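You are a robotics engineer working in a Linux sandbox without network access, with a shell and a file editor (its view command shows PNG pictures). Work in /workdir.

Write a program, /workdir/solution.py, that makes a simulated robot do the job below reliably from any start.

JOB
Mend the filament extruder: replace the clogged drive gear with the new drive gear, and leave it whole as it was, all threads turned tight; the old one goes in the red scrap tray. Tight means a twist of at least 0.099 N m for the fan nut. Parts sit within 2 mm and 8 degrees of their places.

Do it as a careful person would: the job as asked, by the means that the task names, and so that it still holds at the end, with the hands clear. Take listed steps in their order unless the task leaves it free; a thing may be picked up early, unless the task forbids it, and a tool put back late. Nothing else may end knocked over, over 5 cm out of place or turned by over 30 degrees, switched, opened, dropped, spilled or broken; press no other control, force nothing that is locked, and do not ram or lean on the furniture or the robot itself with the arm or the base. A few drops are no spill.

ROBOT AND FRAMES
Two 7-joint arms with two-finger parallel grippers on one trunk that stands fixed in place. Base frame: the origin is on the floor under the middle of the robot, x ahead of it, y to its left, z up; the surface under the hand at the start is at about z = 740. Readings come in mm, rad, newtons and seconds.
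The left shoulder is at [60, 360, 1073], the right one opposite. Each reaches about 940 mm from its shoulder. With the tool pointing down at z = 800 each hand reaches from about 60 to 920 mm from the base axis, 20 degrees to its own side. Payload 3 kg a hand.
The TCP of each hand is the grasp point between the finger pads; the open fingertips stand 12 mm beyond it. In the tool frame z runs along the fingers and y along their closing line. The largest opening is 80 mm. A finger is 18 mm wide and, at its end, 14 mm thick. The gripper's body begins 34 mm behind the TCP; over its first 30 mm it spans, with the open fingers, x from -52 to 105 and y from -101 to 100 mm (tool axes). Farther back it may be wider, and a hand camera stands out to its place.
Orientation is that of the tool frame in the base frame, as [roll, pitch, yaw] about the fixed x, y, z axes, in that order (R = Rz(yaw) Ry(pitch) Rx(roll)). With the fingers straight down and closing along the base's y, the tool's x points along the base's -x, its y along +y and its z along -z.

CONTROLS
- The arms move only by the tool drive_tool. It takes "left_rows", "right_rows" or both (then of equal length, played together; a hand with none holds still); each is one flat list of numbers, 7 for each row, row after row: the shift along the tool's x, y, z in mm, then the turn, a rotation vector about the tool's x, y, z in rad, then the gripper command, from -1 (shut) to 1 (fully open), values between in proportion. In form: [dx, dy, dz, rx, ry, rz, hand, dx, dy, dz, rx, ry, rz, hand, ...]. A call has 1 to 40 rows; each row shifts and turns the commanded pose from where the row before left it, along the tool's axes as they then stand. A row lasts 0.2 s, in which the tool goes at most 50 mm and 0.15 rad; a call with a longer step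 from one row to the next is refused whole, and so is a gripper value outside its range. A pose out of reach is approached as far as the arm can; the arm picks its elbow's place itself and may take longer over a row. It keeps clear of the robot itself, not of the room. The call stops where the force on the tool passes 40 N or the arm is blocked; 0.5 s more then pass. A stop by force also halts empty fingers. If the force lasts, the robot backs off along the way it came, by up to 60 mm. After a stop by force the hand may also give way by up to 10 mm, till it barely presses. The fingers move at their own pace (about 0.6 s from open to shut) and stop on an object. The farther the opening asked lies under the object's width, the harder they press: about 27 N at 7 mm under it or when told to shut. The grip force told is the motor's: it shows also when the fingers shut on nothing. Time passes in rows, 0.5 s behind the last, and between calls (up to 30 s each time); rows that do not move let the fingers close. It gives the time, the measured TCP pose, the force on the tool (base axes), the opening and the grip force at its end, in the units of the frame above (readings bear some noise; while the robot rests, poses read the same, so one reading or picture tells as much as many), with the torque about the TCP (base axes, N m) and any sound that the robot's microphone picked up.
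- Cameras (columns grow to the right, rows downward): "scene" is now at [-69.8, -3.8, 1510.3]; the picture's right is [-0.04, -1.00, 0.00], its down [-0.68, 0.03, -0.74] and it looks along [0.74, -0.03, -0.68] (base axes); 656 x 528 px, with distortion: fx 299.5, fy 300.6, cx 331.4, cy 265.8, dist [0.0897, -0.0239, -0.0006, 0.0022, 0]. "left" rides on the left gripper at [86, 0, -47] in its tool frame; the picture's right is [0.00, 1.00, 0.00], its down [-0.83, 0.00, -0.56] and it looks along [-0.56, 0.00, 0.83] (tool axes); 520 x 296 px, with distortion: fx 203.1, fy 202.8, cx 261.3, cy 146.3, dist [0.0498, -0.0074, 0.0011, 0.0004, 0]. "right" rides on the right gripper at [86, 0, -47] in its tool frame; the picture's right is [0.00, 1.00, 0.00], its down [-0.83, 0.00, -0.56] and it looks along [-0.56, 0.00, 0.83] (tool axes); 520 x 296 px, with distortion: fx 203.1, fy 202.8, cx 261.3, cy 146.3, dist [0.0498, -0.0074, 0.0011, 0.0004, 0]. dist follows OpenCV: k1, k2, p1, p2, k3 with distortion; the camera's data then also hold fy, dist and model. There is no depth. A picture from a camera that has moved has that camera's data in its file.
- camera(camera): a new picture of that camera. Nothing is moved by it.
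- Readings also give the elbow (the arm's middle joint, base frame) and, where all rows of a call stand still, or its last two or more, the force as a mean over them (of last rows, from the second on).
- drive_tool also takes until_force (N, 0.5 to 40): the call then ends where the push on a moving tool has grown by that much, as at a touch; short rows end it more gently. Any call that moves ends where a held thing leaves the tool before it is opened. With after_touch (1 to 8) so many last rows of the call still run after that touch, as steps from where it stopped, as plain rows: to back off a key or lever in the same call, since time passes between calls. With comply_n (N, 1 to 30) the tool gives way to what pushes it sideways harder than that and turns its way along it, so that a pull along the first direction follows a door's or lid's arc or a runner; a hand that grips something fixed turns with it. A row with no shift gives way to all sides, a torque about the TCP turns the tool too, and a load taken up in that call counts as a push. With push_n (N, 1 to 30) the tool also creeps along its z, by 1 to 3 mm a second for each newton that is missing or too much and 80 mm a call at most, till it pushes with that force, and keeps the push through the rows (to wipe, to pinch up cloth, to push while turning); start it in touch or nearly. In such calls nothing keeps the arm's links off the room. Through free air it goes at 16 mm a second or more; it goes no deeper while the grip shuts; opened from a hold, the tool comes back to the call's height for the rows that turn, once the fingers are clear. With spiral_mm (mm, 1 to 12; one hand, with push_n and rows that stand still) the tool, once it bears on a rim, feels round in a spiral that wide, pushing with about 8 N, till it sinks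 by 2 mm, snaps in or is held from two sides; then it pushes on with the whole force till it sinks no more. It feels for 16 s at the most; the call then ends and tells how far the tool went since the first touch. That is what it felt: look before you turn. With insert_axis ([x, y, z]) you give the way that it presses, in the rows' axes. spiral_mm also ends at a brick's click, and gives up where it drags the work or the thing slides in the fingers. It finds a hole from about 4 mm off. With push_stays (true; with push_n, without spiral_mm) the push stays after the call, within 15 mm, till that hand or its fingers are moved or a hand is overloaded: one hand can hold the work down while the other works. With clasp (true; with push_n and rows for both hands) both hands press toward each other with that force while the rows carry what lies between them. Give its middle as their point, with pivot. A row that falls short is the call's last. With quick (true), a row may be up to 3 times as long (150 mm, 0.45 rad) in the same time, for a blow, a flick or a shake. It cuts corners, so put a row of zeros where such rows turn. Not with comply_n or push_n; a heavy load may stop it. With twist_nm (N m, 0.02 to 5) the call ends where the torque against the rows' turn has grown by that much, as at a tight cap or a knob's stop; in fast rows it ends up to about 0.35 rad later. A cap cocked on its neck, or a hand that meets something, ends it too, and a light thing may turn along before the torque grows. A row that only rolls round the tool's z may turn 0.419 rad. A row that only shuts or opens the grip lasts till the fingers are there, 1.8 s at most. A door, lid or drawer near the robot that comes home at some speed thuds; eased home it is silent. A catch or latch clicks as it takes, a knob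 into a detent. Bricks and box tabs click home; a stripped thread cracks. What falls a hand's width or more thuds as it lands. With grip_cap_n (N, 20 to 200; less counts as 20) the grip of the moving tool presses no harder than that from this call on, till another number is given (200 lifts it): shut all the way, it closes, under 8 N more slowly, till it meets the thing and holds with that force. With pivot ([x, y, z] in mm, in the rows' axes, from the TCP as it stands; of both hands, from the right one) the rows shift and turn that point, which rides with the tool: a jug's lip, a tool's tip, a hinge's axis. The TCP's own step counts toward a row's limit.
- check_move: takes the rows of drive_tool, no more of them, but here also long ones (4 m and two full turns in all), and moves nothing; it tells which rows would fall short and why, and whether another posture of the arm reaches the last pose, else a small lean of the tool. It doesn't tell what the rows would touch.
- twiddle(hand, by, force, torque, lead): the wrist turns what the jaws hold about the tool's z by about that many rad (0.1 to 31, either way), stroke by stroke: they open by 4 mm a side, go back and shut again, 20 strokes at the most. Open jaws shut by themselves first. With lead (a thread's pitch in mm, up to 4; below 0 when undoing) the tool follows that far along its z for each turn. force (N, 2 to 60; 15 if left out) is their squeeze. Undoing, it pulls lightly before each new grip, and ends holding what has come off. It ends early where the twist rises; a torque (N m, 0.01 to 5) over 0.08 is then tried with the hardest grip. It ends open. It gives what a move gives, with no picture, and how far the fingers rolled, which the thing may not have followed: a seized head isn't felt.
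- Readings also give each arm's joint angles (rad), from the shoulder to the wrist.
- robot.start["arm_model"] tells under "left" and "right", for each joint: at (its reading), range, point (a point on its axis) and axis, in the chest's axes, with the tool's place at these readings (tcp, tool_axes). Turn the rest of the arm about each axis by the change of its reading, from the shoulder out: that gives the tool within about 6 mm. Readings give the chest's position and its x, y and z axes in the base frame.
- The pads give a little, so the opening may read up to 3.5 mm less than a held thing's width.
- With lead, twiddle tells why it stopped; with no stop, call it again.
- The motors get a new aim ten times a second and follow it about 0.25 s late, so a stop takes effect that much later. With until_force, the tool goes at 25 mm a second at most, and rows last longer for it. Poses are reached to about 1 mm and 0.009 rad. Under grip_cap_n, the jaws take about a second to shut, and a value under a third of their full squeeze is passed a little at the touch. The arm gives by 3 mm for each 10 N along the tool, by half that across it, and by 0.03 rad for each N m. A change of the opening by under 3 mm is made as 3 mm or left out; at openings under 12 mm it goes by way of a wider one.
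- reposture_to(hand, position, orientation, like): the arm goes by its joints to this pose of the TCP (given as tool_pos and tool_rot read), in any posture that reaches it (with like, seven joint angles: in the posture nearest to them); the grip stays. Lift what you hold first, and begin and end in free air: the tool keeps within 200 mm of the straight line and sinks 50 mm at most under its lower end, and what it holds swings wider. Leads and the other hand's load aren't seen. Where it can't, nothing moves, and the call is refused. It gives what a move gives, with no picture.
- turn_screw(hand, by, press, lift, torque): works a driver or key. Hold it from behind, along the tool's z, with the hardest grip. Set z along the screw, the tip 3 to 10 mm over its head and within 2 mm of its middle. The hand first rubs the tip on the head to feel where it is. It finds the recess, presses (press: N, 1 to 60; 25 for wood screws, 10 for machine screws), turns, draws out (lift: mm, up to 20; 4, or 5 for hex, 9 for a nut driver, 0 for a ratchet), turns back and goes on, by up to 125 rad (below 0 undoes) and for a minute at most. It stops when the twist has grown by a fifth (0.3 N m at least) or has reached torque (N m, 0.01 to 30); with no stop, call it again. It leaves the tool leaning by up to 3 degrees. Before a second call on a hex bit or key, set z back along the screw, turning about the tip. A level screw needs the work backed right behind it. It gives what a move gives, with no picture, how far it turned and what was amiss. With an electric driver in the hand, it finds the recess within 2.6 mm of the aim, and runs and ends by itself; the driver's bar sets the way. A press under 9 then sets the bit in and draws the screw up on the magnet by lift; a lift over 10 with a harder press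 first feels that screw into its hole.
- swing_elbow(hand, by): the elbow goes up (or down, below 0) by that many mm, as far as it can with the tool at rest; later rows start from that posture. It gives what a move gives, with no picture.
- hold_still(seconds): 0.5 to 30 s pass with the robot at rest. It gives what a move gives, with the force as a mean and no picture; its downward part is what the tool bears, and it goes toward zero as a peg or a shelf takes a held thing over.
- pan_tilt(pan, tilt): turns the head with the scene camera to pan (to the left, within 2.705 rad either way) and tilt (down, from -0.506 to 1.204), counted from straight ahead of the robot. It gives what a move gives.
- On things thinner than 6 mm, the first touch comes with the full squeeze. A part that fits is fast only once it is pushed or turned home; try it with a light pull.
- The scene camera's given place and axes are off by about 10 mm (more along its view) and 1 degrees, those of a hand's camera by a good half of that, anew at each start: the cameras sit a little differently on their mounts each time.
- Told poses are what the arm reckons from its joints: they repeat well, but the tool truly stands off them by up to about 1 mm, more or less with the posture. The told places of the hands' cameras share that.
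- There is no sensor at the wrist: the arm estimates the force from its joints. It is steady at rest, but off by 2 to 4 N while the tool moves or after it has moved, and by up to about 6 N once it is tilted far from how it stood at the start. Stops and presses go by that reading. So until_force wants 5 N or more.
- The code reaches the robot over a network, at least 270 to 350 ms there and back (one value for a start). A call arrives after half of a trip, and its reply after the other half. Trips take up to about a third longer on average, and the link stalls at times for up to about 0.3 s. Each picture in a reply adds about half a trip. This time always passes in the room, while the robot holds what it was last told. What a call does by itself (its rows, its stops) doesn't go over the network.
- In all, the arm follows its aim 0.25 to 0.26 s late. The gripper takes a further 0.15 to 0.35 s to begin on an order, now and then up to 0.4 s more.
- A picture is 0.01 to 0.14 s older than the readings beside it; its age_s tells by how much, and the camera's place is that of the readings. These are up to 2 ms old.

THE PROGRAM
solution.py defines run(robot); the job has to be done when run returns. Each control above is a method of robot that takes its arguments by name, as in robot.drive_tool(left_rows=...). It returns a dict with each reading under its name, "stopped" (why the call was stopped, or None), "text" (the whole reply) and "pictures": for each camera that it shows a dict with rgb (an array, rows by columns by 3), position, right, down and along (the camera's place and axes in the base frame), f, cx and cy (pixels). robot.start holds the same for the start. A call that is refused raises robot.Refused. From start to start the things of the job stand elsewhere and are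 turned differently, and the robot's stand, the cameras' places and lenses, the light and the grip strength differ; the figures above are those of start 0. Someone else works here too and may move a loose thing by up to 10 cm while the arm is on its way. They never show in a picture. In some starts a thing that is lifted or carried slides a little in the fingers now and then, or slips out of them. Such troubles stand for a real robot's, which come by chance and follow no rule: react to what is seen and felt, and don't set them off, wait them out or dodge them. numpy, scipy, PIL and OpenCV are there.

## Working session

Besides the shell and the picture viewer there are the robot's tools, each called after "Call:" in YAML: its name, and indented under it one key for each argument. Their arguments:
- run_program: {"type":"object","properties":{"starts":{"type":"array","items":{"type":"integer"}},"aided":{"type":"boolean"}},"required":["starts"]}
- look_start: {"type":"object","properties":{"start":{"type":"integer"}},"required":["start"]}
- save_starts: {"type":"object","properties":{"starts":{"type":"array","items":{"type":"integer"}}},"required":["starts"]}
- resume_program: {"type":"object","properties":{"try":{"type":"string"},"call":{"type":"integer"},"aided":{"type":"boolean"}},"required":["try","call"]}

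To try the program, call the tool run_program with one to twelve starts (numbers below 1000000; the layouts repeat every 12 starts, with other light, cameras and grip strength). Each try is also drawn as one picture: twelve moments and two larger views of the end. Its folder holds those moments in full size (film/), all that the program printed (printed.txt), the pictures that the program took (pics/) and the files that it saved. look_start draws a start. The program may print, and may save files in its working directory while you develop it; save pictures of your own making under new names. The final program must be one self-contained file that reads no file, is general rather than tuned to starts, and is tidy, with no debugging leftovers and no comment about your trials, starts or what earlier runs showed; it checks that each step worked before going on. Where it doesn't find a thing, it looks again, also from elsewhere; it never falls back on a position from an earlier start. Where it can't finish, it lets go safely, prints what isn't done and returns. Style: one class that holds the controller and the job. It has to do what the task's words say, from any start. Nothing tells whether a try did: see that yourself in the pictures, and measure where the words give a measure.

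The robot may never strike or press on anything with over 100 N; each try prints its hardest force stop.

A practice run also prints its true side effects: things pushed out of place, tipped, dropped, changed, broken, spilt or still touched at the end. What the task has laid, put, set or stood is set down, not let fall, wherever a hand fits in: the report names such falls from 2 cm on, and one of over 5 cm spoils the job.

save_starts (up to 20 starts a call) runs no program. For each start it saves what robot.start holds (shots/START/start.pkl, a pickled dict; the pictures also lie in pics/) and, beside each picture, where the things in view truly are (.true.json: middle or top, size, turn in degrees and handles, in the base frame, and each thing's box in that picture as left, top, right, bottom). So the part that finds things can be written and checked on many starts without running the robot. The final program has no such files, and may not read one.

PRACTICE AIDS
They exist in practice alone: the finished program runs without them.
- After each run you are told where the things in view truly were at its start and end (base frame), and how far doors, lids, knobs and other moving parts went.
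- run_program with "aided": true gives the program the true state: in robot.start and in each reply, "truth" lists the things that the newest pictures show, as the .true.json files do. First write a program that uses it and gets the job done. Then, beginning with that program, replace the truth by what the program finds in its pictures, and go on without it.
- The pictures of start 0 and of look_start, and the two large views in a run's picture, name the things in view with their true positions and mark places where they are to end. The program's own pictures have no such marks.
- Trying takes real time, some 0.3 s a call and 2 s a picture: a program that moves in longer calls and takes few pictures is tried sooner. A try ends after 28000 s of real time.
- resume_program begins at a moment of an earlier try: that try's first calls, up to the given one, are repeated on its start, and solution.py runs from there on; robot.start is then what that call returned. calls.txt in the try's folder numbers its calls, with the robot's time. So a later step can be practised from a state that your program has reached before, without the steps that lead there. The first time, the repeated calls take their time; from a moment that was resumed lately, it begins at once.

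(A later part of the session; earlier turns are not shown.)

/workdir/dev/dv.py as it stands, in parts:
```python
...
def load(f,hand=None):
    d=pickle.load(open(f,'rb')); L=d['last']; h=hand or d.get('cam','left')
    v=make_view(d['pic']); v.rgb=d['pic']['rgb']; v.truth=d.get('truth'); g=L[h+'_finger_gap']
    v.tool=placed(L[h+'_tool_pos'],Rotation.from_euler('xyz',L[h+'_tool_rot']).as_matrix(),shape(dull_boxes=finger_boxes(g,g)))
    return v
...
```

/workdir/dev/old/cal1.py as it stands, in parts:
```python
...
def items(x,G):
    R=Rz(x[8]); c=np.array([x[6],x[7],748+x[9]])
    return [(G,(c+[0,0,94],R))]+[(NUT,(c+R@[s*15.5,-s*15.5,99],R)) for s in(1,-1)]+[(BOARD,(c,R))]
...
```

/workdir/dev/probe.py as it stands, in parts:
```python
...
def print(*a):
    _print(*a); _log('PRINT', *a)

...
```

```bash
cd /workdir/dev; sed -n 420,640p p2.py; cat probe.py; cat mk.sh
```

```text
        return next(pose for pose in poses if self.wrist_allows(self.arm, carried(pose, part.grip)))

    def stroke(self, part, angle, press=0.0):
        """Takes the nut anew, with the wrist wound back, and turns it."""
        self.set_fingers(part.opening)
        self.roll(-angle)
        self.go(posed((*(part.at.pos + part.grip.pos), self.present_stance()[3], 0, 0)), 20)
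        self.grasp(part)
        if press:
            self.go(raised(self.tool(), -press))
        height = part.at.pos[2] + self.roll(angle) * PITCH / (2 * np.pi)
        part.at = moved(part.at, (*part.at.pos[:2], np.clip(height, part.seat.pos[2], NUT_PERCH)))

    def unscrew(self, part):
        self.approach(part, moved(part.at, part.at.pos, self.seat_for(part, 1).rot))
        for count in range(14):
            self.stroke(part, 6)
            before = self.tool()
            if count >= 5:
                self.go(raised(before, 3))
                if self.tool().pos[2] - before.pos[2] > 2.2:
                    if self.go(raised(before, 9), 8, until_force=7):
                        part.at = moved(part.at, self.tool().pos + UP * (NUT_PERCH - before.pos[2]))
                        self.take_hold(part)
                        return self.go(self.above(self.tool()), 40)
                self.go(before)
        raise RuntimeError("it does not come off its stud")

    def screw_down(self, part):
        """Runs the nut down with the open fingers round it, and turns it tight."""
        for count in range(7):
            self.stroke(part, -6, press=1.0 if count < 2 else 0.0)
        for _ in range(3):
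            self.set_fingers(part.opening)
            self.roll(6)
            self.readings = self.robot.twiddle(hand=self.arm.name, by=4.0, force=30, torque=TIGHT, lead=PITCH)
            if "twist" in str(self.readings["stopped"]):
                self.stroke(part, -1.5)
                part.tight = True
                return self.set_fingers(part.opening)
        raise RuntimeError("it does not get tight")

    def free_spot(self, part, arms):
        """A pose on the mat with room round it, at which these arms can take the part."""
        cloud = self.cloud(part)
        spots = [np.array((x, y, 0.0)) for x in range(-80, 121, 10) for y in range(-220, 221, 10)]
        for spot in sorted(spots, key=lambda spot: norm((spot - (-20, 90 * self.worker.side, 0)) * (0.6, 1, 0))):
            if norm(cloud[:, :2] - spot[:2], axis=1).min() > 28 + part.width / 2 and abs(spot[1]) > 80:
                poses = alike(part, placed(spot, solid=part.solid))[:1 if len(arms) == 1 and not part.round else None]
                handy = [next((pose for pose in poses if self.can_work(arm, carried(pose, part.grip), part, cloud)), None)
                         for arm in arms]
                if all(handy):
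                    return handy[0]
        raise RuntimeError("there is no free place on the mat")

    def set_down(self, goal):
        part = self.held
        self.travel(self.holding(raised(goal, 10)))
        self.check_hold()
        self.require_order()
        pose = self.holding(raised(goal, 0.2))
        spare = -lift_needed(HAND + finger_boxes(part.width, part.opening), pose, self.cloud(), 0)
        self.go(raised(pose, max(0, 0.3 - spare)), 15, until_force=8)
        self.let_go()
        self.go(self.above(self.tool(), 30))
        part.at = resting(part, goal.pos, yawed(turn_of(goal.rot)[2]))
        self.confirm(part, 4)

    def fetch(self, part, arm):
        """Ends with the part in that arm's hand, wherever it was."""
        for _ in range(8):
            if self.held is part and self.arm is arm:
                return
            if self.held:
                self.set_down(self.free_spot(self.held, [self.arm, arm]))
            elif part.seated and part.solid is NUT:
                self.use(self.worker)
                self.unscrew(part)
            elif part.seated:
                self.use(self.worker)
                self.pick(part, self.seat_for(part, 0))
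            else:
                cloud = self.cloud(part)
                ways = ((taker, pose) for taker in (arm, self.other(arm)) for pose in alike(part, part.at)
                        if pose.rot[2, 2] > 0.9 and self.can_work(taker, carried(pose, part.grip), part, cloud))
                taker, pose = next(ways, (None, None))
                if not taker:
                    raise RuntimeError("no hand can take it as it lies")
                self.use(taker)
                self.pick(part, pose)
        raise RuntimeError("it does not come to hand")

    def slide_on(self, seat):
        """Lowers the held part over its studs or its shaft, with small nudges if it meets their tips."""
        part = self.held
        tip, end = part.tip, (NUT_PERCH - 1 if part.solid is NUT else seat.pos[2] + 0.2)

        def at(height, nudge=(0, 0)):
            pose = self.holding(moved(seat, (*seat.pos[:2], height)))
            return moved(pose, pose.pos + pose.rot[:, :2] @ nudge)

        self.travel(self.above(at(tip + 6)))
        for nudge in NUDGES:
            self.go(at(tip + 5))
            if not self.check_hold():
                return False
            self.go(at(tip + 1.5, nudge), 20)
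            for height, speed in ((max(tip - 6, end), 7), (end + 3, 20), (end, 8)):
                if height < self.tool().pos[2] - part.at.pos[2] and not self.go(at(height, nudge), speed, until_force=7):
                    break
            if carried(self.tool(), part.at).pos[2] < end + 2:
                return True
        self.go(at(tip + 5))
        return False

    # ------------------------------------------------------------ the steps of the job

    def take_off(self, part):
        self.fetch(part, self.worker)
        self.set_down(self.free_spot(part, [self.worker]))

    def way_into_tray(self, part):
        """An arm, and a pose in the tray in which it can let the part go."""
        cloud = self.cloud(part)
        spots = [spread(self.tray.at, np.array((x, y, 4.0))) for x in (0, -20, 20) for y in (0, -10, 10)]
        for arm, lean in [(arm, lean) for leans in ((0, 0.1, 0.2), (0.3, 0.4)) for arm in (self.arm, self.other(self.arm)) for lean in leans]:
            for spot in spots:
                tilt = turned(yawed(self.easy_yaw(arm, spot, 0)) @ (0, -lean, 0))
                for pose in alike(part, resting(part, spot, tilt)):
                    if self.can_work(arm, carried(pose, part.grip), part, cloud):
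                        return arm, pose
        raise RuntimeError("no hand reaches the scrap tray")

    def scrap(self, part):
        arm, goal = self.way_into_tray(part)
        self.fetch(part, arm)
        self.travel(self.above(self.holding(goal), 50))
        self.confirm(self.tray, 6)
        arm, goal = self.way_into_tray(part)
        if arm is self.arm:
            self.set_down(goal)

    def put_on(self, part):
        self.fetch(part, self.worker)
        if not self.slide_on(self.seat_for(part, -1)):
            self.set_down(self.free_spot(part, [self.worker]))
            raise RuntimeError("it did not go on as it was held")
        if part.solid is NUT:
            self.roll(-6)
        self.let_go()
        part.at, part.seated = part.seat, True
        if part.solid is NUT:
            part.at = raised(part.seat, NUT_PERCH - part.seat.pos[2])
            self.screw_down(part)
        self.inspect(part)

    def tighten(self, part):
        self.use(self.worker)
        self.approach(part, moved(part.at, part.at.pos, self.seat_for(part, -1).rot))
        self.screw_down(part)
        self.inspect(part)

    def inspect(self, part):
        self.go(self.above(self.tool(), 30))
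        if not self.check_seat(part):
            raise RuntimeError("it is not seen to sit right down in its place")

    def steps_left(self):
        """The steps that the job still needs as things stand, in their order."""
        steps = [(self.find, part) for part in self.parts[::-1] if not part.at]
        old = self.old_gear
        if old.seated:
            steps += [(self.take_off, part) for part in self.stack if part.seated or part is self.held]
        if not old.at or old is self.held or not self.in_tray(old.at.pos):
            steps.append((self.scrap, old))
        for part in self.rebuild:
            if old.seated or not part.seated:
                steps.append((self.put_on, part))
            elif part.solid is NUT and not part.tight:
                steps.append((self.tighten, part))
        return steps

    def take_stock(self, part):
        """Backs off from the part and looks over the whole mat."""
        if not self.held and self.arm.opening < part.opening:
            self.set_fingers(part.opening)
        self.go(self.above(self.tool(), 10), 40)
        for y in (140, -120):
            if all(part.at for part in self.parts):
                self.face(np.array([0.0, y, 0.0]), 300, 0)
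                self.look()

    def attempt(self, step, part):
        try:
            step(part)
        except (RuntimeError, self.robot.Refused) as trouble:
            print(f"{part.name}: {trouble}")
            self.take_stock(part)

    def run(self):
        tried = []
        try:
            self.find_station()
            while self.steps_left():
                step, part = self.steps_left()[0]
                tried.append((step, id(part)))
                if tried.count(tried[-1]) > TRIES:
                    raise RuntimeError(f"the {part.name} keeps failing")
                self.attempt(step, part)
            print("The extruder is mended.")
        except (RuntimeError, self.robot.Refused) as trouble:
            left = ", ".join(f"{step.__name__.replace('_', ' ')} {part.name}" for step, part in self.steps_left())
            print(f"Giving up: {trouble}. Not done: {left}.")
            if self.held:
                self.set_down(self.free_spot(self.held, [self.arm]))
        self.go_home()


def run(robot):
    Mender(robot).run()


# ======== development probe (not part of the final program) ========
import pickle as _pk, traceback as _tb, time as _tm, os as _os
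np.set_printoptions(precision=2, suppress=True, linewidth=200)
_LOG = open('log.txt', 'w')
_print = print
def _log(*a):
    _LOG.write(' '.join(str(x) for x in a) + '\n'); _LOG.flush()
def print(*a):
    _print(*a); _log('PRINT', *a)

class _Proxy:
    def __init__(s, robot):
        s._r = robot; s.start = robot.start; s.Refused = robot.Refused; s.n = 0; s.truth = robot.start.get('truth') or []; s.t = 0
        s.f = open('replies.pkl', 'wb'); _pk.dump(('start', {}, robot.start), s.f)
    def __getattr__(s, name):
        def call(**kw):
            s.n += 1
            try: r = getattr(s._r, name)(**kw)
            except s.Refused as e:
                _log(s.n, 'REFUSED', name, e); raise
            _pk.dump((name, kw, r), s.f); s.f.flush()
            if name == 'camera': s.truth = r.get('truth') or []
            elif 'time' in r:
                h = kw.get('hand') or ('left' if 'left_rows' in kw else 'right'); s.t = r['time']
                fr = [f.name for f in _tb.extract_stack()[:-1] if f.name not in ('call', 'play', 'follow', 'run', 'attempt', '<module>', 'w')][-3:]
                extra = [l for l in r['text'].split('\n') if not l.startswith(('time', 'left_', 'right_', 'chest', 'head', 'left joints', 'right joints', 'stops so'))]
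                _log(' ', s.n, 't%.0f' % r['time'], '.'.join(fr), h[0], r[h + '_tool_pos'], 'F', r[h + '_contact_force'], 'g', r[h + '_finger_gap'], r[h + '_grip_force'], 'q7', r[h + '_joint angles'][6], ('>> ' + ' | '.join(extra)) if extra else '')
            return r
        return call

_NAMES = {'fan nut': 'nut', 'fan guard': 'guard', 'fan': 'cooling', 'spacer': 'spacer', 'heat sink': 'sink', 'clogged gear': 'clog', 'new gear': 'new', 'scrap tray': 'scrap tray'}
_last = {}
_refine = refine
def refine(view, thing, *a, **k):
    f = _refine(view, thing, *a, **k); _last.setdefault('fits', []).append(f); return f

def _state(m):
    strip = lambda t: t and Record(pos=t.pos, rot=t.rot)
    return dict(frame=strip(m.frame), station=strip(m.station), arm=m.arms.index(m.arm), worker=m.arms.index(m.worker), held=[i for i, p in enumerate(m.parts) if p is m.held],
                arms=[dict(opening=a.opening, error=a.error, calibrated=a.calibrated) for a in m.arms],
                parts=[{**{k: v for k, v in vars(p).items() if k in ('seated', 'last', 'tight')}, 'at': strip(p.at)} for p in m.parts])
def _restore(m, s):
    m.frame = placed(s['frame'].pos, s['frame'].rot); m.arm = m.arms[s['arm']]; m.worker = m.arms[s['worker']]; m.held = m.parts[s['held'][0]] if s['held'] else None
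    for a, d in zip(m.arms, s['arms']): vars(a).update(d); a.calibrated = d.get('calibrated', bool(d.get('station')))
    st = s.get('station') or s['arms'][s['arm']]['station'] or s['frame']; m.station = placed(st.pos, st.rot)
    for p, d in zip(m.parts, s['parts']): vars(p).update(d); p.at = d['at'] and placed(d['at'].pos, d['at'].rot, p.solid)

class _Dev(Mender):
    def true(s, part, pos):
        T = [t for t in s.robot.truth if _NAMES[part.name] in t['name'] and 'centre' in t]
        if not T: return ''
        t = min(T, key=lambda t: norm(np.subtract(t['centre'], pos)))
        return 'TRUE d %s yaw %s tilt %s z %s' % ((np.subtract(t['centre'], pos)).round(1), t.get('yaw'), t.get('tilt'), t.get('foot_top_z'))
    def intool(s, part, before):
        T = [t for t in s.robot.truth if _NAMES[part.name] in t['name'] and 'centre' in t]; tool = told_tool(s.readings, s.arm)
        if not T: return ''
        t = min(T, key=lambda t: norm(t['centre'] - tool.pos))
        return 'TRUE shift %s tilt %s' % ((within(tool, placed(t['centre'])).pos - spread(before, UP * part.height / 2)).round(1), t.get('tilt'))
    def centre(s, part, f): return carried(s.frame, placed(spread(f, UP * part.height / 2))).pos
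    def show(s, tag, part, f, view):
        _log('    %s %s' % (tag, part.name), 'pos', f.pos, 'rot', turn_of(f.rot), 'score %.2f' % f.score, 'n', len(f.pixels), 'tint %.2f' % (share(view, f.pixels, part.tint) if len(f.pixels) else 0), s.true(part, s.centre(part, f)))
    def snap(s):
        _pk.dump((s.robot.n + 1, _state(s)), s.sf); s.sf.flush()
        return super().snap()
    def look(s):
        _last['fits'] = []; v = super().look(); f = _last['fits'][0]; s.view = v
        _log('   ', s.robot.n, 'look', f.pos, turn_of(f.rot) * 1e3, 'score %.2f' % f.score, 'n', len(f.pixels)); return v
    def sight(s, part, guess, view, *a, **k):
        _last['fits'] = []; r = super().sight(part, guess, view, *a, **k); s.show('sight' if r else 'NOSIGHT', part, _last['fits'][-1], view); return r
    def on_studs(s, part, view):
        _last['fits'] = []; r = super().on_studs(part, view); s.show('seat' if r is not None else 'NOSEAT', part, max(_last['fits'], key=lambda f: f.score), view); return r
    def is_gone(s, part, view):
        r = super().is_gone(part, view)
        if r: s.show('GONE', part, _last['fits'][-1], view)
        return r
    def recognise(s, part, view, spot):
        _last['fits'] = []; t = _tm.time(); r = super().recognise(part, view, spot)
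        for f in sorted(_last['fits'], key=lambda f: -f.score)[:3]: s.show('recog' if r else 'NORECOG', part, f, view)
        return r
    def check_hold(s):
        part = s.held; before = part.at; r = super().check_hold(); tool = s.tool()
        for tag, f in zip(('firm', 'slid'), _last['fits'][-2:]):
            w = within(tool, f); _log('    hold' if r else '    SLID', tag, part.name, 'd', w.pos - before.pos, 'turn', turn_of(w.rot @ before.rot.T), 'score %.2f' % f.score, 'n', len(f.pixels), s.intool(part, before))
        return r
    def calibrate(s):
        _last['fits'] = []; super().calibrate(); _log('CAL', s.arm.name, s.arm.error[:3], s.arm.error[3:] * 1e3, s.frame.pos, turn_of(s.frame.rot) * 1e3, np.array([f.score for f in _last['fits']]))
    def attempt(s, step, part):
        _log('STEP', step.__name__, part.name, 'call', s.robot.n, 't', s.robot.t, 'cpu %.0f' % _tm.process_time())
        _pk.dump(_state(s), open('state_%d.pkl' % s.robot.n, 'wb'))
        return super().attempt(step, part)

def run(robot):
    m = _Dev(_Proxy(robot)); m.sf = open('states.pkl', 'wb')
    try: (_experiment(m) if '_experiment' in globals() else m.run())
    except Exception: _log(_tb.format_exc()); raise
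    _log('END', m.robot.n, m.robot.t)
#!/bin/bash
cd /workdir/dev; if [ "$1" = final ]; then cat p1.py p2.py > ../solution.py; else cat p1.py p2.py probe.py $1 > ../solution.py; fi; python -m py_compile ../solution.py && wc -l ../solution.py
```

```bash
cd /workdir/dev; cat ld.py; cat mock.py; ls; ls ../runs | tail -20
```

```text
"""Offline access to a run: views with the program's state at that time."""
import sys,pickle,os; sys.path.insert(0,'/workdir/dev')
from dv import draw,sheet
G={}; exec(compile(open('/workdir/dev/p1.py').read()+open('/workdir/dev/p2.py').read(),'prog','exec'),G); globals().update({k:v for k,v in G.items() if not k.startswith('__')})
_s=open('/workdir/dev/probe.py').read(); exec(_s[_s.index('def _restore'):_s.index('class _Dev')],G)
def records(f):
    with open(f,'rb') as h:
        while True:
            try: yield pickle.load(h)
            except (EOFError,pickle.UnpicklingError): return
def moments(d,want=None):
    """yields (call number, mender restored just before that picture)"""
    S=dict(records(d+'/states.pkl')); last=None
    for n,(name,kw,r) in enumerate(records(d+'/replies.pkl')):
        if name=='start': start=r
        if name!='camera': last=r
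        elif n in S and (want is None or n in want):
            m=Mender(Record(start=start,camera=lambda camera,r=r:r)); G['_restore'](m,S[n]); m.readings=last; m.truth=r.get('truth'); m.rgb=r['pictures'][m.arm.name]['rgb']
            yield n,m
def overlay(m,sc=1.5,c=None,size=(500,500),text='',plain=False):
    v=m.look() if m.arm.calibrated else within(m.frame,corrected(m.snap(),m.arm.error)); v.rgb=m.rgb
    return draw(v,[] if plain else m.in_sight(),sc,c,size,text=text)
if __name__=='__main__':
    d=sys.argv[1]; want=[int(x) for x in sys.argv[2].split(',')]; sc=float(sys.argv[3]) if len(sys.argv)>3 else 1.5
    if os.path.exists('/tmp/a.png'): os.remove('/tmp/a.png')
    sheet([overlay(m,sc,text=str(n),plain=len(sys.argv)>4) for n,m in moments(d,want)],max(1,min(len(want),int(3.2/sc))))
"""Kinematic stand-in for logic tests."""
import sys, os, pickle, numpy as np
sys.path.insert(0,'/workdir/dev')
from p1 import *
LAY={0:((765,130),(662,105),(809,-56,110)),1:((765,30),(735,122),(769,-177,20)),2:((715,-20),(616,-11),(706,-225,70)),3:((715,30),(664,-64),(746,-99,30)),
4:((665,130),(566,-12),(664,-77,60)),5:((715,80),(648,-102),(785,-100,10)),6:((715,30),(620,-147),(825,21,70)),7:((715,30),(674,-184),(785,-150,80)),
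8:((715,30),(659,100),(794,-92,0)),9:((715,130),(621,-3),(736,-22,90)),10:((665,30),(566,-53),(727,-100,0)),11:((715,180),(637,73),(744,-21,50))}
HANDB=[(-23,23,-102,102,-66,-36),(-32,32,-102,102,-105,-60),(-53,-25,-18,18,-82,-43),(72,106,-14,14,-70,-33),(30,80,-8,8,-100,-50),(-50,50,-92,92,-160,-105)]
CAM=placed((86,0,-47),turned(turn_of(np.array([[0,1,0],[-.828,0,-.561],[-.561,0,.828]]).T)))
class Refused(Exception): pass
def render(cam,things,C):
    u,v=np.meshgrid(np.arange(520.),np.arange(296.)); rays=np.c_[(u.ravel()-260)/203,(v.ravel()-148)/203,np.ones(u.size)]@cam.rot.T
    rz=np.minimum(rays[:,2],-1e-3); depth=(748.5-cam.pos[2])/rz; P=cam.pos+rays*depth[:,None]-C
    img=np.where(((P[:,0]>-108.4)&(P[:,0]<187.8)&(abs(P[:,1])<257.8))[:,None],[60.,115,115],[160.,158,150])
    img[(P[:,0]>-105)&(P[:,0]<-92.5)&(P[:,1]>149.6)&(P[:,1]<250.2)]=200
    view=Record(pos=cam.pos,rot=cam.rot,dist=np.zeros(5),lens=np.array([[203,0,260],[0,203,148],[0,0,1.]]),image=img.reshape(296,520,3)); idx=np.arange(u.size).reshape(296,520)
    for t in things:
        eye=(cam.pos-t.pos)@t.rot
        for prim in [*t.solid.boxes,*t.solid.rods]:
            b=np.array(prim if len(prim)==6 else (prim[0]-prim[2],prim[0]+prim[2],prim[1]-prim[2],prim[1]+prim[2],*prim[3:]),float)
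            px=project(view,spread(t,np.array([(x,y,z) for x in b[:2] for y in b[2:4] for z in b[4:]]))); lo=px.min(0).clip(0,600).astype(int); hi=(px.max(0)+2).clip(0,600).astype(int)
            I=idx[lo[1]:hi[1],lo[0]:hi[0]].ravel()
            if not len(I): continue
            r=rays[I]@t.rot; r=np.where(abs(r)<1e-9,1e-9,r); a,c=(b[0::2]-eye)/r,(b[1::2]-eye)/r; A,B=np.minimum(a,c),np.maximum(a,c)
            if len(prim)==5:
                o=eye[:2]-prim[:2]; f=(r[:,:2]**2).sum(1); h=r[:,:2]@o; d=h*h-f*(o@o-prim[2]**2); s=np.sqrt(d.clip(0)); A[:,0]=A[:,1]=(-h-s)/f; B[:,0]=B[:,1]=(s-h)/f
            e=A.max(1); ok=(e<B.min(1))&(e>0)&(e<depth[I]); col=np.array(t.colour,float)
            if t.solid is STATION and b[0]==-69.6: col=np.array([50.,70,160])
            depth[I[ok]]=e[ok]; img[I[ok]]=col*np.array([.6,.8,1])[A.argmax(1)[ok]][:,None]
    img=img.reshape(296,520,3).astype(np.float32)
    for t in things:
        for x,y,r,z in getattr(t,'discs',()):
            c=spread(t,np.array([[x,y,z+.3]]))
            if t.rot[:,2]@(cam.pos-c[0])>0 and not covered(things,c,cam.pos,-.1)[0]:
                cv2.fillPoly(img,[np.round(project(view,spread(t,ring(x,y,z,r)[:,:3]))*16).clip(-1e5,1e5).astype(np.int32)],tuple(k if r in(13.7,9.2,4.7) else .3*k+(150 if t.solid is FAN else 0) for k in t.colour),8,4)
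    return (cv2.GaussianBlur(img,(0,0),.6)+np.random.randn(296,520,3)*1.5).clip(0,255).astype(np.uint8)
class Mock:
    Refused=Refused
    def __init__(s,start,drops=(),seed=0):
        c,g,t=LAY[start%12]; s.C=np.array([*c,748.]); s.t=0; s.hits=0; s.drops=dict(drops); s.lifts=0; s.rng=np.random.default_rng(seed); s.fall=None
        def P(name,solid,pos,col,w,h,discs=(),rot=LEVEL):
            return Record(name=name,solid=solid,pos=s.C+pos,rot=rot,colour=col,w=w,h=h,discs=discs,thread=39. if solid is NUT else None)
        four=lambda z:[(15.5*a,15.5*b,2.2,z) for a,b in CORNERS]
        s.parts=[*(P('fan nut',NUT,(x,y,99),(220,190,70),16,13,[(0,0,2.1,13)]) for x,y in STUDS),P('fan guard',GUARD,(0,0,94),(170,70,20),40,5,four(5)+[(0,0,r,5) for r in(17.2,13.7,11.7,9.2,7.2,4.7)]),
            P('cooling fan',FAN,(0,0,84),(45,45,45),40,10,four(10)+[(0,0,7.3,10)]),*(P('spacer',SPACER,(x,y,74),(225,222,210),12,10,[(0,0,2.3,10)]) for x,y in STUDS),
            P('heat sink',SINK,(0,0,63),(120,120,120),40,11,[(x,y,2.3,11) for x,y in STUDS]),P('clogged',GEAR,(0,0,40),(100,55,30),12,21,[(0,0,2.7,21)]),
            P('new gear',GEAR,(g[0]-c[0],g[1]-c[1],0),(220,190,70),12,21,[(0,0,2.7,21)]),P('scrap tray',TRAY,(t[0]-c[0],t[1]-c[1],0),(170,30,35),90,22,rot=yawed(np.radians(t[2])))]
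        s.station=Record(solid=STATION,pos=s.C,rot=LEVEL,colour=(190,190,185))
        s.h={n:Record(tool=placed((530,250*k,1080),DOWN),gap=80.,side=k,held=None,q7=0.2,sh=np.array([60,360*k,1073.]),err=s.rng.normal(size=6)*[3,3,8,.008,.008,.008]) for n,k in(('left',1),('right',-1))}
        s.start={**s.reply(),'pictures':{n:s.camera(n)['pictures'][n] for n in s.h}}
    def reply(s,stopped=None):
        r={'time':round(s.t,1),'stopped':stopped,'text':str(stopped or 'time')}
        for n,h in s.h.items(): r.update({n+'_tool_pos':list(map(float,h.tool.pos.round(1))),n+'_tool_rot':list(Rotation.from_matrix(h.tool.rot).as_euler('xyz')),n+'_finger_gap':h.gap,n+'_contact_force':0,n+'_grip_force':0,n+'_joint angles':[0]*6+[round(h.q7,2)]})
        return r
    def camera(s,camera):
        h=s.h[camera]; told=carried(h.tool,CAM); f=placed(h.tool.pos,h.tool.rot,shape(dull_boxes=finger_boxes(h.gap+1,h.gap-1))); f.colour=(50,50,50)
        rgb=render(corrected(told,h.err),[s.station,*s.parts,f],s.C)
        return {'pictures':{camera:dict(rgb=rgb,position=told.pos,right=told.rot[:,0],down=told.rot[:,1],along=told.rot[:,2],f=203,fy=203,cx=260,cy=148,dist=np.zeros(5))},
                'truth':[dict(name=p.name,centre=spread(p,UP*p.h/2),tilt=round(np.degrees(np.arccos(p.rot[2,2].clip(-1,1))))) for p in s.parts]}
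    def settle(s,p):
        k=np.argmax(abs(p.rot[2])); a=p.rot[:,k]*np.sign(p.rot[2,k]); mid=spread(p,UP*p.h/2)
        if p.w<20 and k!=2: a=UP-p.rot[:,2]*p.rot[2,2]; a/=norm(a)
        R=turned(np.cross(a,UP)/max(norm(np.cross(a,UP)),1e-9)*np.arccos(a[2].clip(-1,1))); p.rot=R@p.rot; p.pos=mid-p.rot[:,2]*p.h/2; o=p.pos-s.C
        if o[2]>35 and norm(o[:2])<25: return
        inside=(abs(within(s.parts[-1],p).pos[:2])<(41,31)).all(); low=spread(p,p.solid.cloud)[:,2].min(); z=752 if inside else 748 if -110<o[0]<190 and abs(o[1])<260 else 740
        if low-z>4: print('   MOCK fall',p.name,round(low-z,1))
        p.pos=p.pos+UP*(z-low)
    def drive_tool(s,left_rows=None,right_rows=None,**k):
        h=s.h['left' if left_rows else 'right']; rows=np.reshape(left_rows or right_rows,(-1,7)); s.t+=.8
        assert len(rows)<=40
        for r in rows:
            roll=not r[:5].any(); assert norm(r[:3])<=50 and norm(r[3:6])<=(.419 if roll else .15),r
            s.t+=.2; w=(r[6]+1)*40
            if h.held and w>h.held.w: s.settle(h.held); h.held=None
            if not h.held:
                h.gap=w
                for p in s.parts[:-1]:
                    q=spread(within(h.tool,p),p.solid.cloud); m=(q.min(0)+q.max(0))/2
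                    if w<p.w and abs(m[1])<5 and q[:,0].min()<7 and q[:,0].max()>-7 and q[:,2].min()<10.5 and q[:,2].max()>-8:
                        p.pos=p.pos-h.tool.rot[:,1]*m[1]*(p.pos[2]<780); h.held=p; h.rel=within(h.tool,p); h.gap=round(np.ptp(q[:,1])-.8,1); h.z0=h.tool.pos[2]; h.counted=False; break
            new=carried(h.tool,placed(r[:3],turned(r[3:6]))); p=h.held
            wr=within(new,placed(h.sh)).pos+UP*207
            if np.hypot(norm(wr[:2])-88,wr[2])>716: print('   MOCK out of reach',new.pos); continue
            if p and p.thread is not None and p.pos[2]>840 and norm(abs(p.pos-s.C)[:2]-15.5)<1.5 and p.pos[2]<852.5:
                p.thread=float(np.clip(p.thread+r[5],0,39))
                if p.thread>0: new.pos[2]=h.tool.pos[2]; p.pos[2]=851.3-4.3*p.thread/39; h.rel=within(new,p)
            h.tool=new; yaw=np.arctan2(new.rot[1,1],new.rot[0,1])-np.pi/2; h.q7+=wrapped(h.side*(yaw-np.arctan2(*(new.pos-h.sh)[1::-1]))-h.q7)
            if not -3.65<h.q7<2.08: print('   MOCK wrist',h.q7)
            if p:
                c=carried(new,h.rel); p.pos,p.rot=c.pos,c.rot
                if not h.counted and new.pos[2]>h.z0+10:
                    h.counted=True; s.lifts+=1
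                if h.counted and s.lifts in s.drops and abs(r[:2]).sum()>3:
                    xy,rv=s.drops.pop(s.lifts); p.rot=turned(rv); p.pos=s.C+(*xy,5)-p.rot[:,2]*p.h/2; s.settle(p); h.held=None; h.gap=0.; print('   MOCK drop',p.name,xy,rv); return s.reply('the held thing left the tool')
            near=np.vstack([spread(t,t.solid.cloud) for t in [s.station,*s.parts] if t is not p]); loc=(near-new.pos)@new.rot; own=np.vstack([spread(t,t.solid.cloud) for t in [s.station,*s.parts] if t is not p])
            for b in np.array(HANDB+finger_boxes(h.gap+2,h.gap),float):
                ins=((loc>b[0::2]+.6)&(loc<b[1::2]-.6)).all(1)
                low=new.pos[2]+np.minimum(b[0::2]*new.rot[2],b[1::2]*new.rot[2]).sum()
                if ins.any() or low<(747.5 if new.pos[0]-s.C[0]>-125 and abs(new.pos[1]-s.C[1])<275 else 739.5): s.hits+=1; print('   MOCK HIT',b,(near[ins][:1]-s.C),(new.pos-s.C).round(1),round(low,1))
        return s.reply()
    def twiddle(s,hand,by,**k):
        h=s.h[hand]; s.t+=15; p=min(s.parts[:2],key=lambda p:norm(p.pos-h.tool.pos)); p.thread=min(39,p.thread+by); p.pos[2]=851.3-4.3*p.thread/39
        return s.reply('the twist at the wrist rose to the torque asked for' if p.thread==39 else None)
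    def report(s):
        print('t',round(s.t),'hits',s.hits,[(p.name,(p.pos-s.C).round(1).tolist(),round(p.rot[2,2],2)) for p in s.parts[:-1]],'in tray',within(s.parts[-1],s.parts[7]).pos.round(1))
def main(start,drops=(),seed=0,src='/workdir/solution.py'):
    os.makedirs(f'/tmp/mock{start}',exist_ok=True); os.chdir(f'/tmp/mock{start}')
    G={}; exec(compile(open(src).read(),src,'exec'),G); m=Mock(start,drops,seed); G['run'](m); m.report(); return m
if __name__=='__main__': main(int(sys.argv[1]),eval(sys.argv[2]) if len(sys.argv)>2 else ())
base.py
cal.pkl
dv.py
ld.py
mk.sh
mock.py
model.pkl
mont.py
old
p1.py
p2.py
probe.py
t1.py
t2.py
vis.py
010_start7
011_start7
012_start7
013_start7
014_start12
014_start13
014_start14
014_start19
015_start20
015_start21
015_start22
015_start23
015_start24
015_start25
015_start26
015_start27
015_start28
015_start29
015_start30
015_start7
```

```bash
cd /workdir/runs; for d in 015_start23 015_start28 0*_start7; do echo == $d; grep -n -B3 -i "left the tool\|slipped" $d/log.txt 2>/dev/null | cut -c1-260 | head -12; done; python - <<'E'
import pickle,sys
sys.path.insert(0,'/workdir/dev')
import numpy as np
r=pickle.load(open('/workdir/runs/015_start20/replies.pkl','rb'))[2]
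am=r['arm_model']['left']
for k,v in am.items(): print(k,np.round(v,3).tolist() if not isinstance(v,dict) else v)
E
```

```text
== 015_start23
374-    sight heat sink pos [-79.79 199.15   0.14] rot [-0.   -0.    0.01] score 0.56 n 190 tint 0.99 TRUE d [-0.5  1.4 -0.2] yaw -90.0 tilt 0 z [748.0, 759.0]
375-  308 t549 pick.grasp.set_fingers l [633.7, 378.1, 760.7] F [-0.7, -1.0, -0.9] g 39.5 29.2 q7 -1.326 
376-  309 t550 fetch.pick.go l [633.7, 378.9, 772.7] F [-1.2, -1.3, 1.9] g 39.5 28.9 q7 -1.337 
377:  310 t552 put_on.slide_on.travel l [658.7, 317.4, 812.3] F [0.1, -0.8, -1.8] g 14.5 0.0 q7 -1.264 >> stopped in row 5 (left hand): the held thing left the tool; the commanded pose is now the measured one
378:PRINT heat sink: it slipped out of the fingers
== 015_start28
281-    sight heat sink pos [-81.56 199.96  -0.09] rot [ 0.    0.   -0.04] score 0.42 n 197 tint 0.99 TRUE d [-0.2  1.8 -0.5] yaw -90.0 tilt 0 z [748.0, 759.0]
282-  236 t447 pick.grasp.set_fingers l [584.2, 331.3, 762.8] F [0.4, -0.7, -1.9] g 39.2 29.2 q7 -1.196 
283-  237 t448 fetch.pick.go l [584.3, 331.3, 773.9] F [0.3, -1.0, -3.5] g 39.2 29.1 q7 -1.21 
284:  238 t451 put_on.slide_on.travel l [641.2, 190.8, 868.1] F [1.5, -1.1, -2.8] g 31.4 0.0 q7 -1.075 >> stopped in row 10 (left hand): the held thing left the tool; the commanded pose is now the measured one
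285:PRINT heat sink: it slipped out of the fingers
== 004_start7
== 005_start7
== 006_start7
== 007_start7
== 008_start7
== 009_start7
64-gripB t 641.2 p [647.0, 207.1, 762.4] e [1.8 1.3 0.4] [ 4. -0. -7.] F [0.4, -0.1, 1.3] T [-0.04, -0.15, 0.18] gap 15.1 gf 25.6 q7 0.293
65- t 643.5 p [689.9, 105.9, 885.1] e [-39.9  91.9   0.1] [    2.     5. -1407.] F [1.6, 0.3, 2.4] T [-0.05, 0.08, 0.23] gap 0.0 gf 20.0 q7 0.417
66-   >> heard: thud
67:   >> stopped in row 7 (left hand): the held thing left the tool; the commanded pose is now the measured one
== 010_start7
== 011_start7
4-gripB t 782.3 p [645.5, 206.1, 762.1] e [0.5 0.1 0.1] [0. 7. 2.] F [0.2, 1.5, 0.0] T [-0.12, 0.01, 0.06] gap 15.1 gf 25.9 q7 -0.269
5- t 784.2 p [667.5, 154.5, 885.2] e [-62.  140.6   0.2] [    5.     9. -1404.] F [1.7, 1.3, 1.0] T [-0.24, 0.13, 0.3] gap 0.0 gf 19.6 q7 -0.079
6-   >> heard: thud
7:   >> stopped in row 6 (left hand): the held thing left the tool; the commanded pose is now the measured one
== 012_start7
== 013_start7
== 015_start7
at [0.091, -0.155, 0.058, 2.17, 0.012, 1.128, 0.146]
range [[-2.862, 2.862], [-1.728, 1.728], [-2.862, 2.862], [0.105, 3.037], [-2.862, 2.862], [-0.576, 3.124], [-3.648, 2.077]]
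point [[60.0, 360.0, 0.0], [60.0, 360.0, 0.0], [11.4, 364.5, 312.2], [92.0, 352.2, 324.9], [470.0, 296.3, 234.3], [470.0, 296.3, 234.3], [556.9, 283.5, 127.1]]
axis [[0.0, 0.0, -1.0], [0.091, 0.996, 0.0], [0.154, -0.014, -0.988], [0.148, 0.989, 0.009], [-0.893, 0.13, 0.43], [0.144, 0.99, -0.002], [0.002, 0.001, 1.0]]Traceback (most recent call last):
  File "<stdin>", line 6, in <module>
    return _wrapfunc(a, 'round', decimals=decimals, out=out)
    return _wrapit(obj, method, *args, **kwds)
    result = getattr(arr, method)(*args, **kwds)
numpy._core._exceptions._UFuncOutputCastingError: Cannot cast ufunc 'multiply' output from dtype('float64') to dtype('bool') with casting rule 'same_kind'
```

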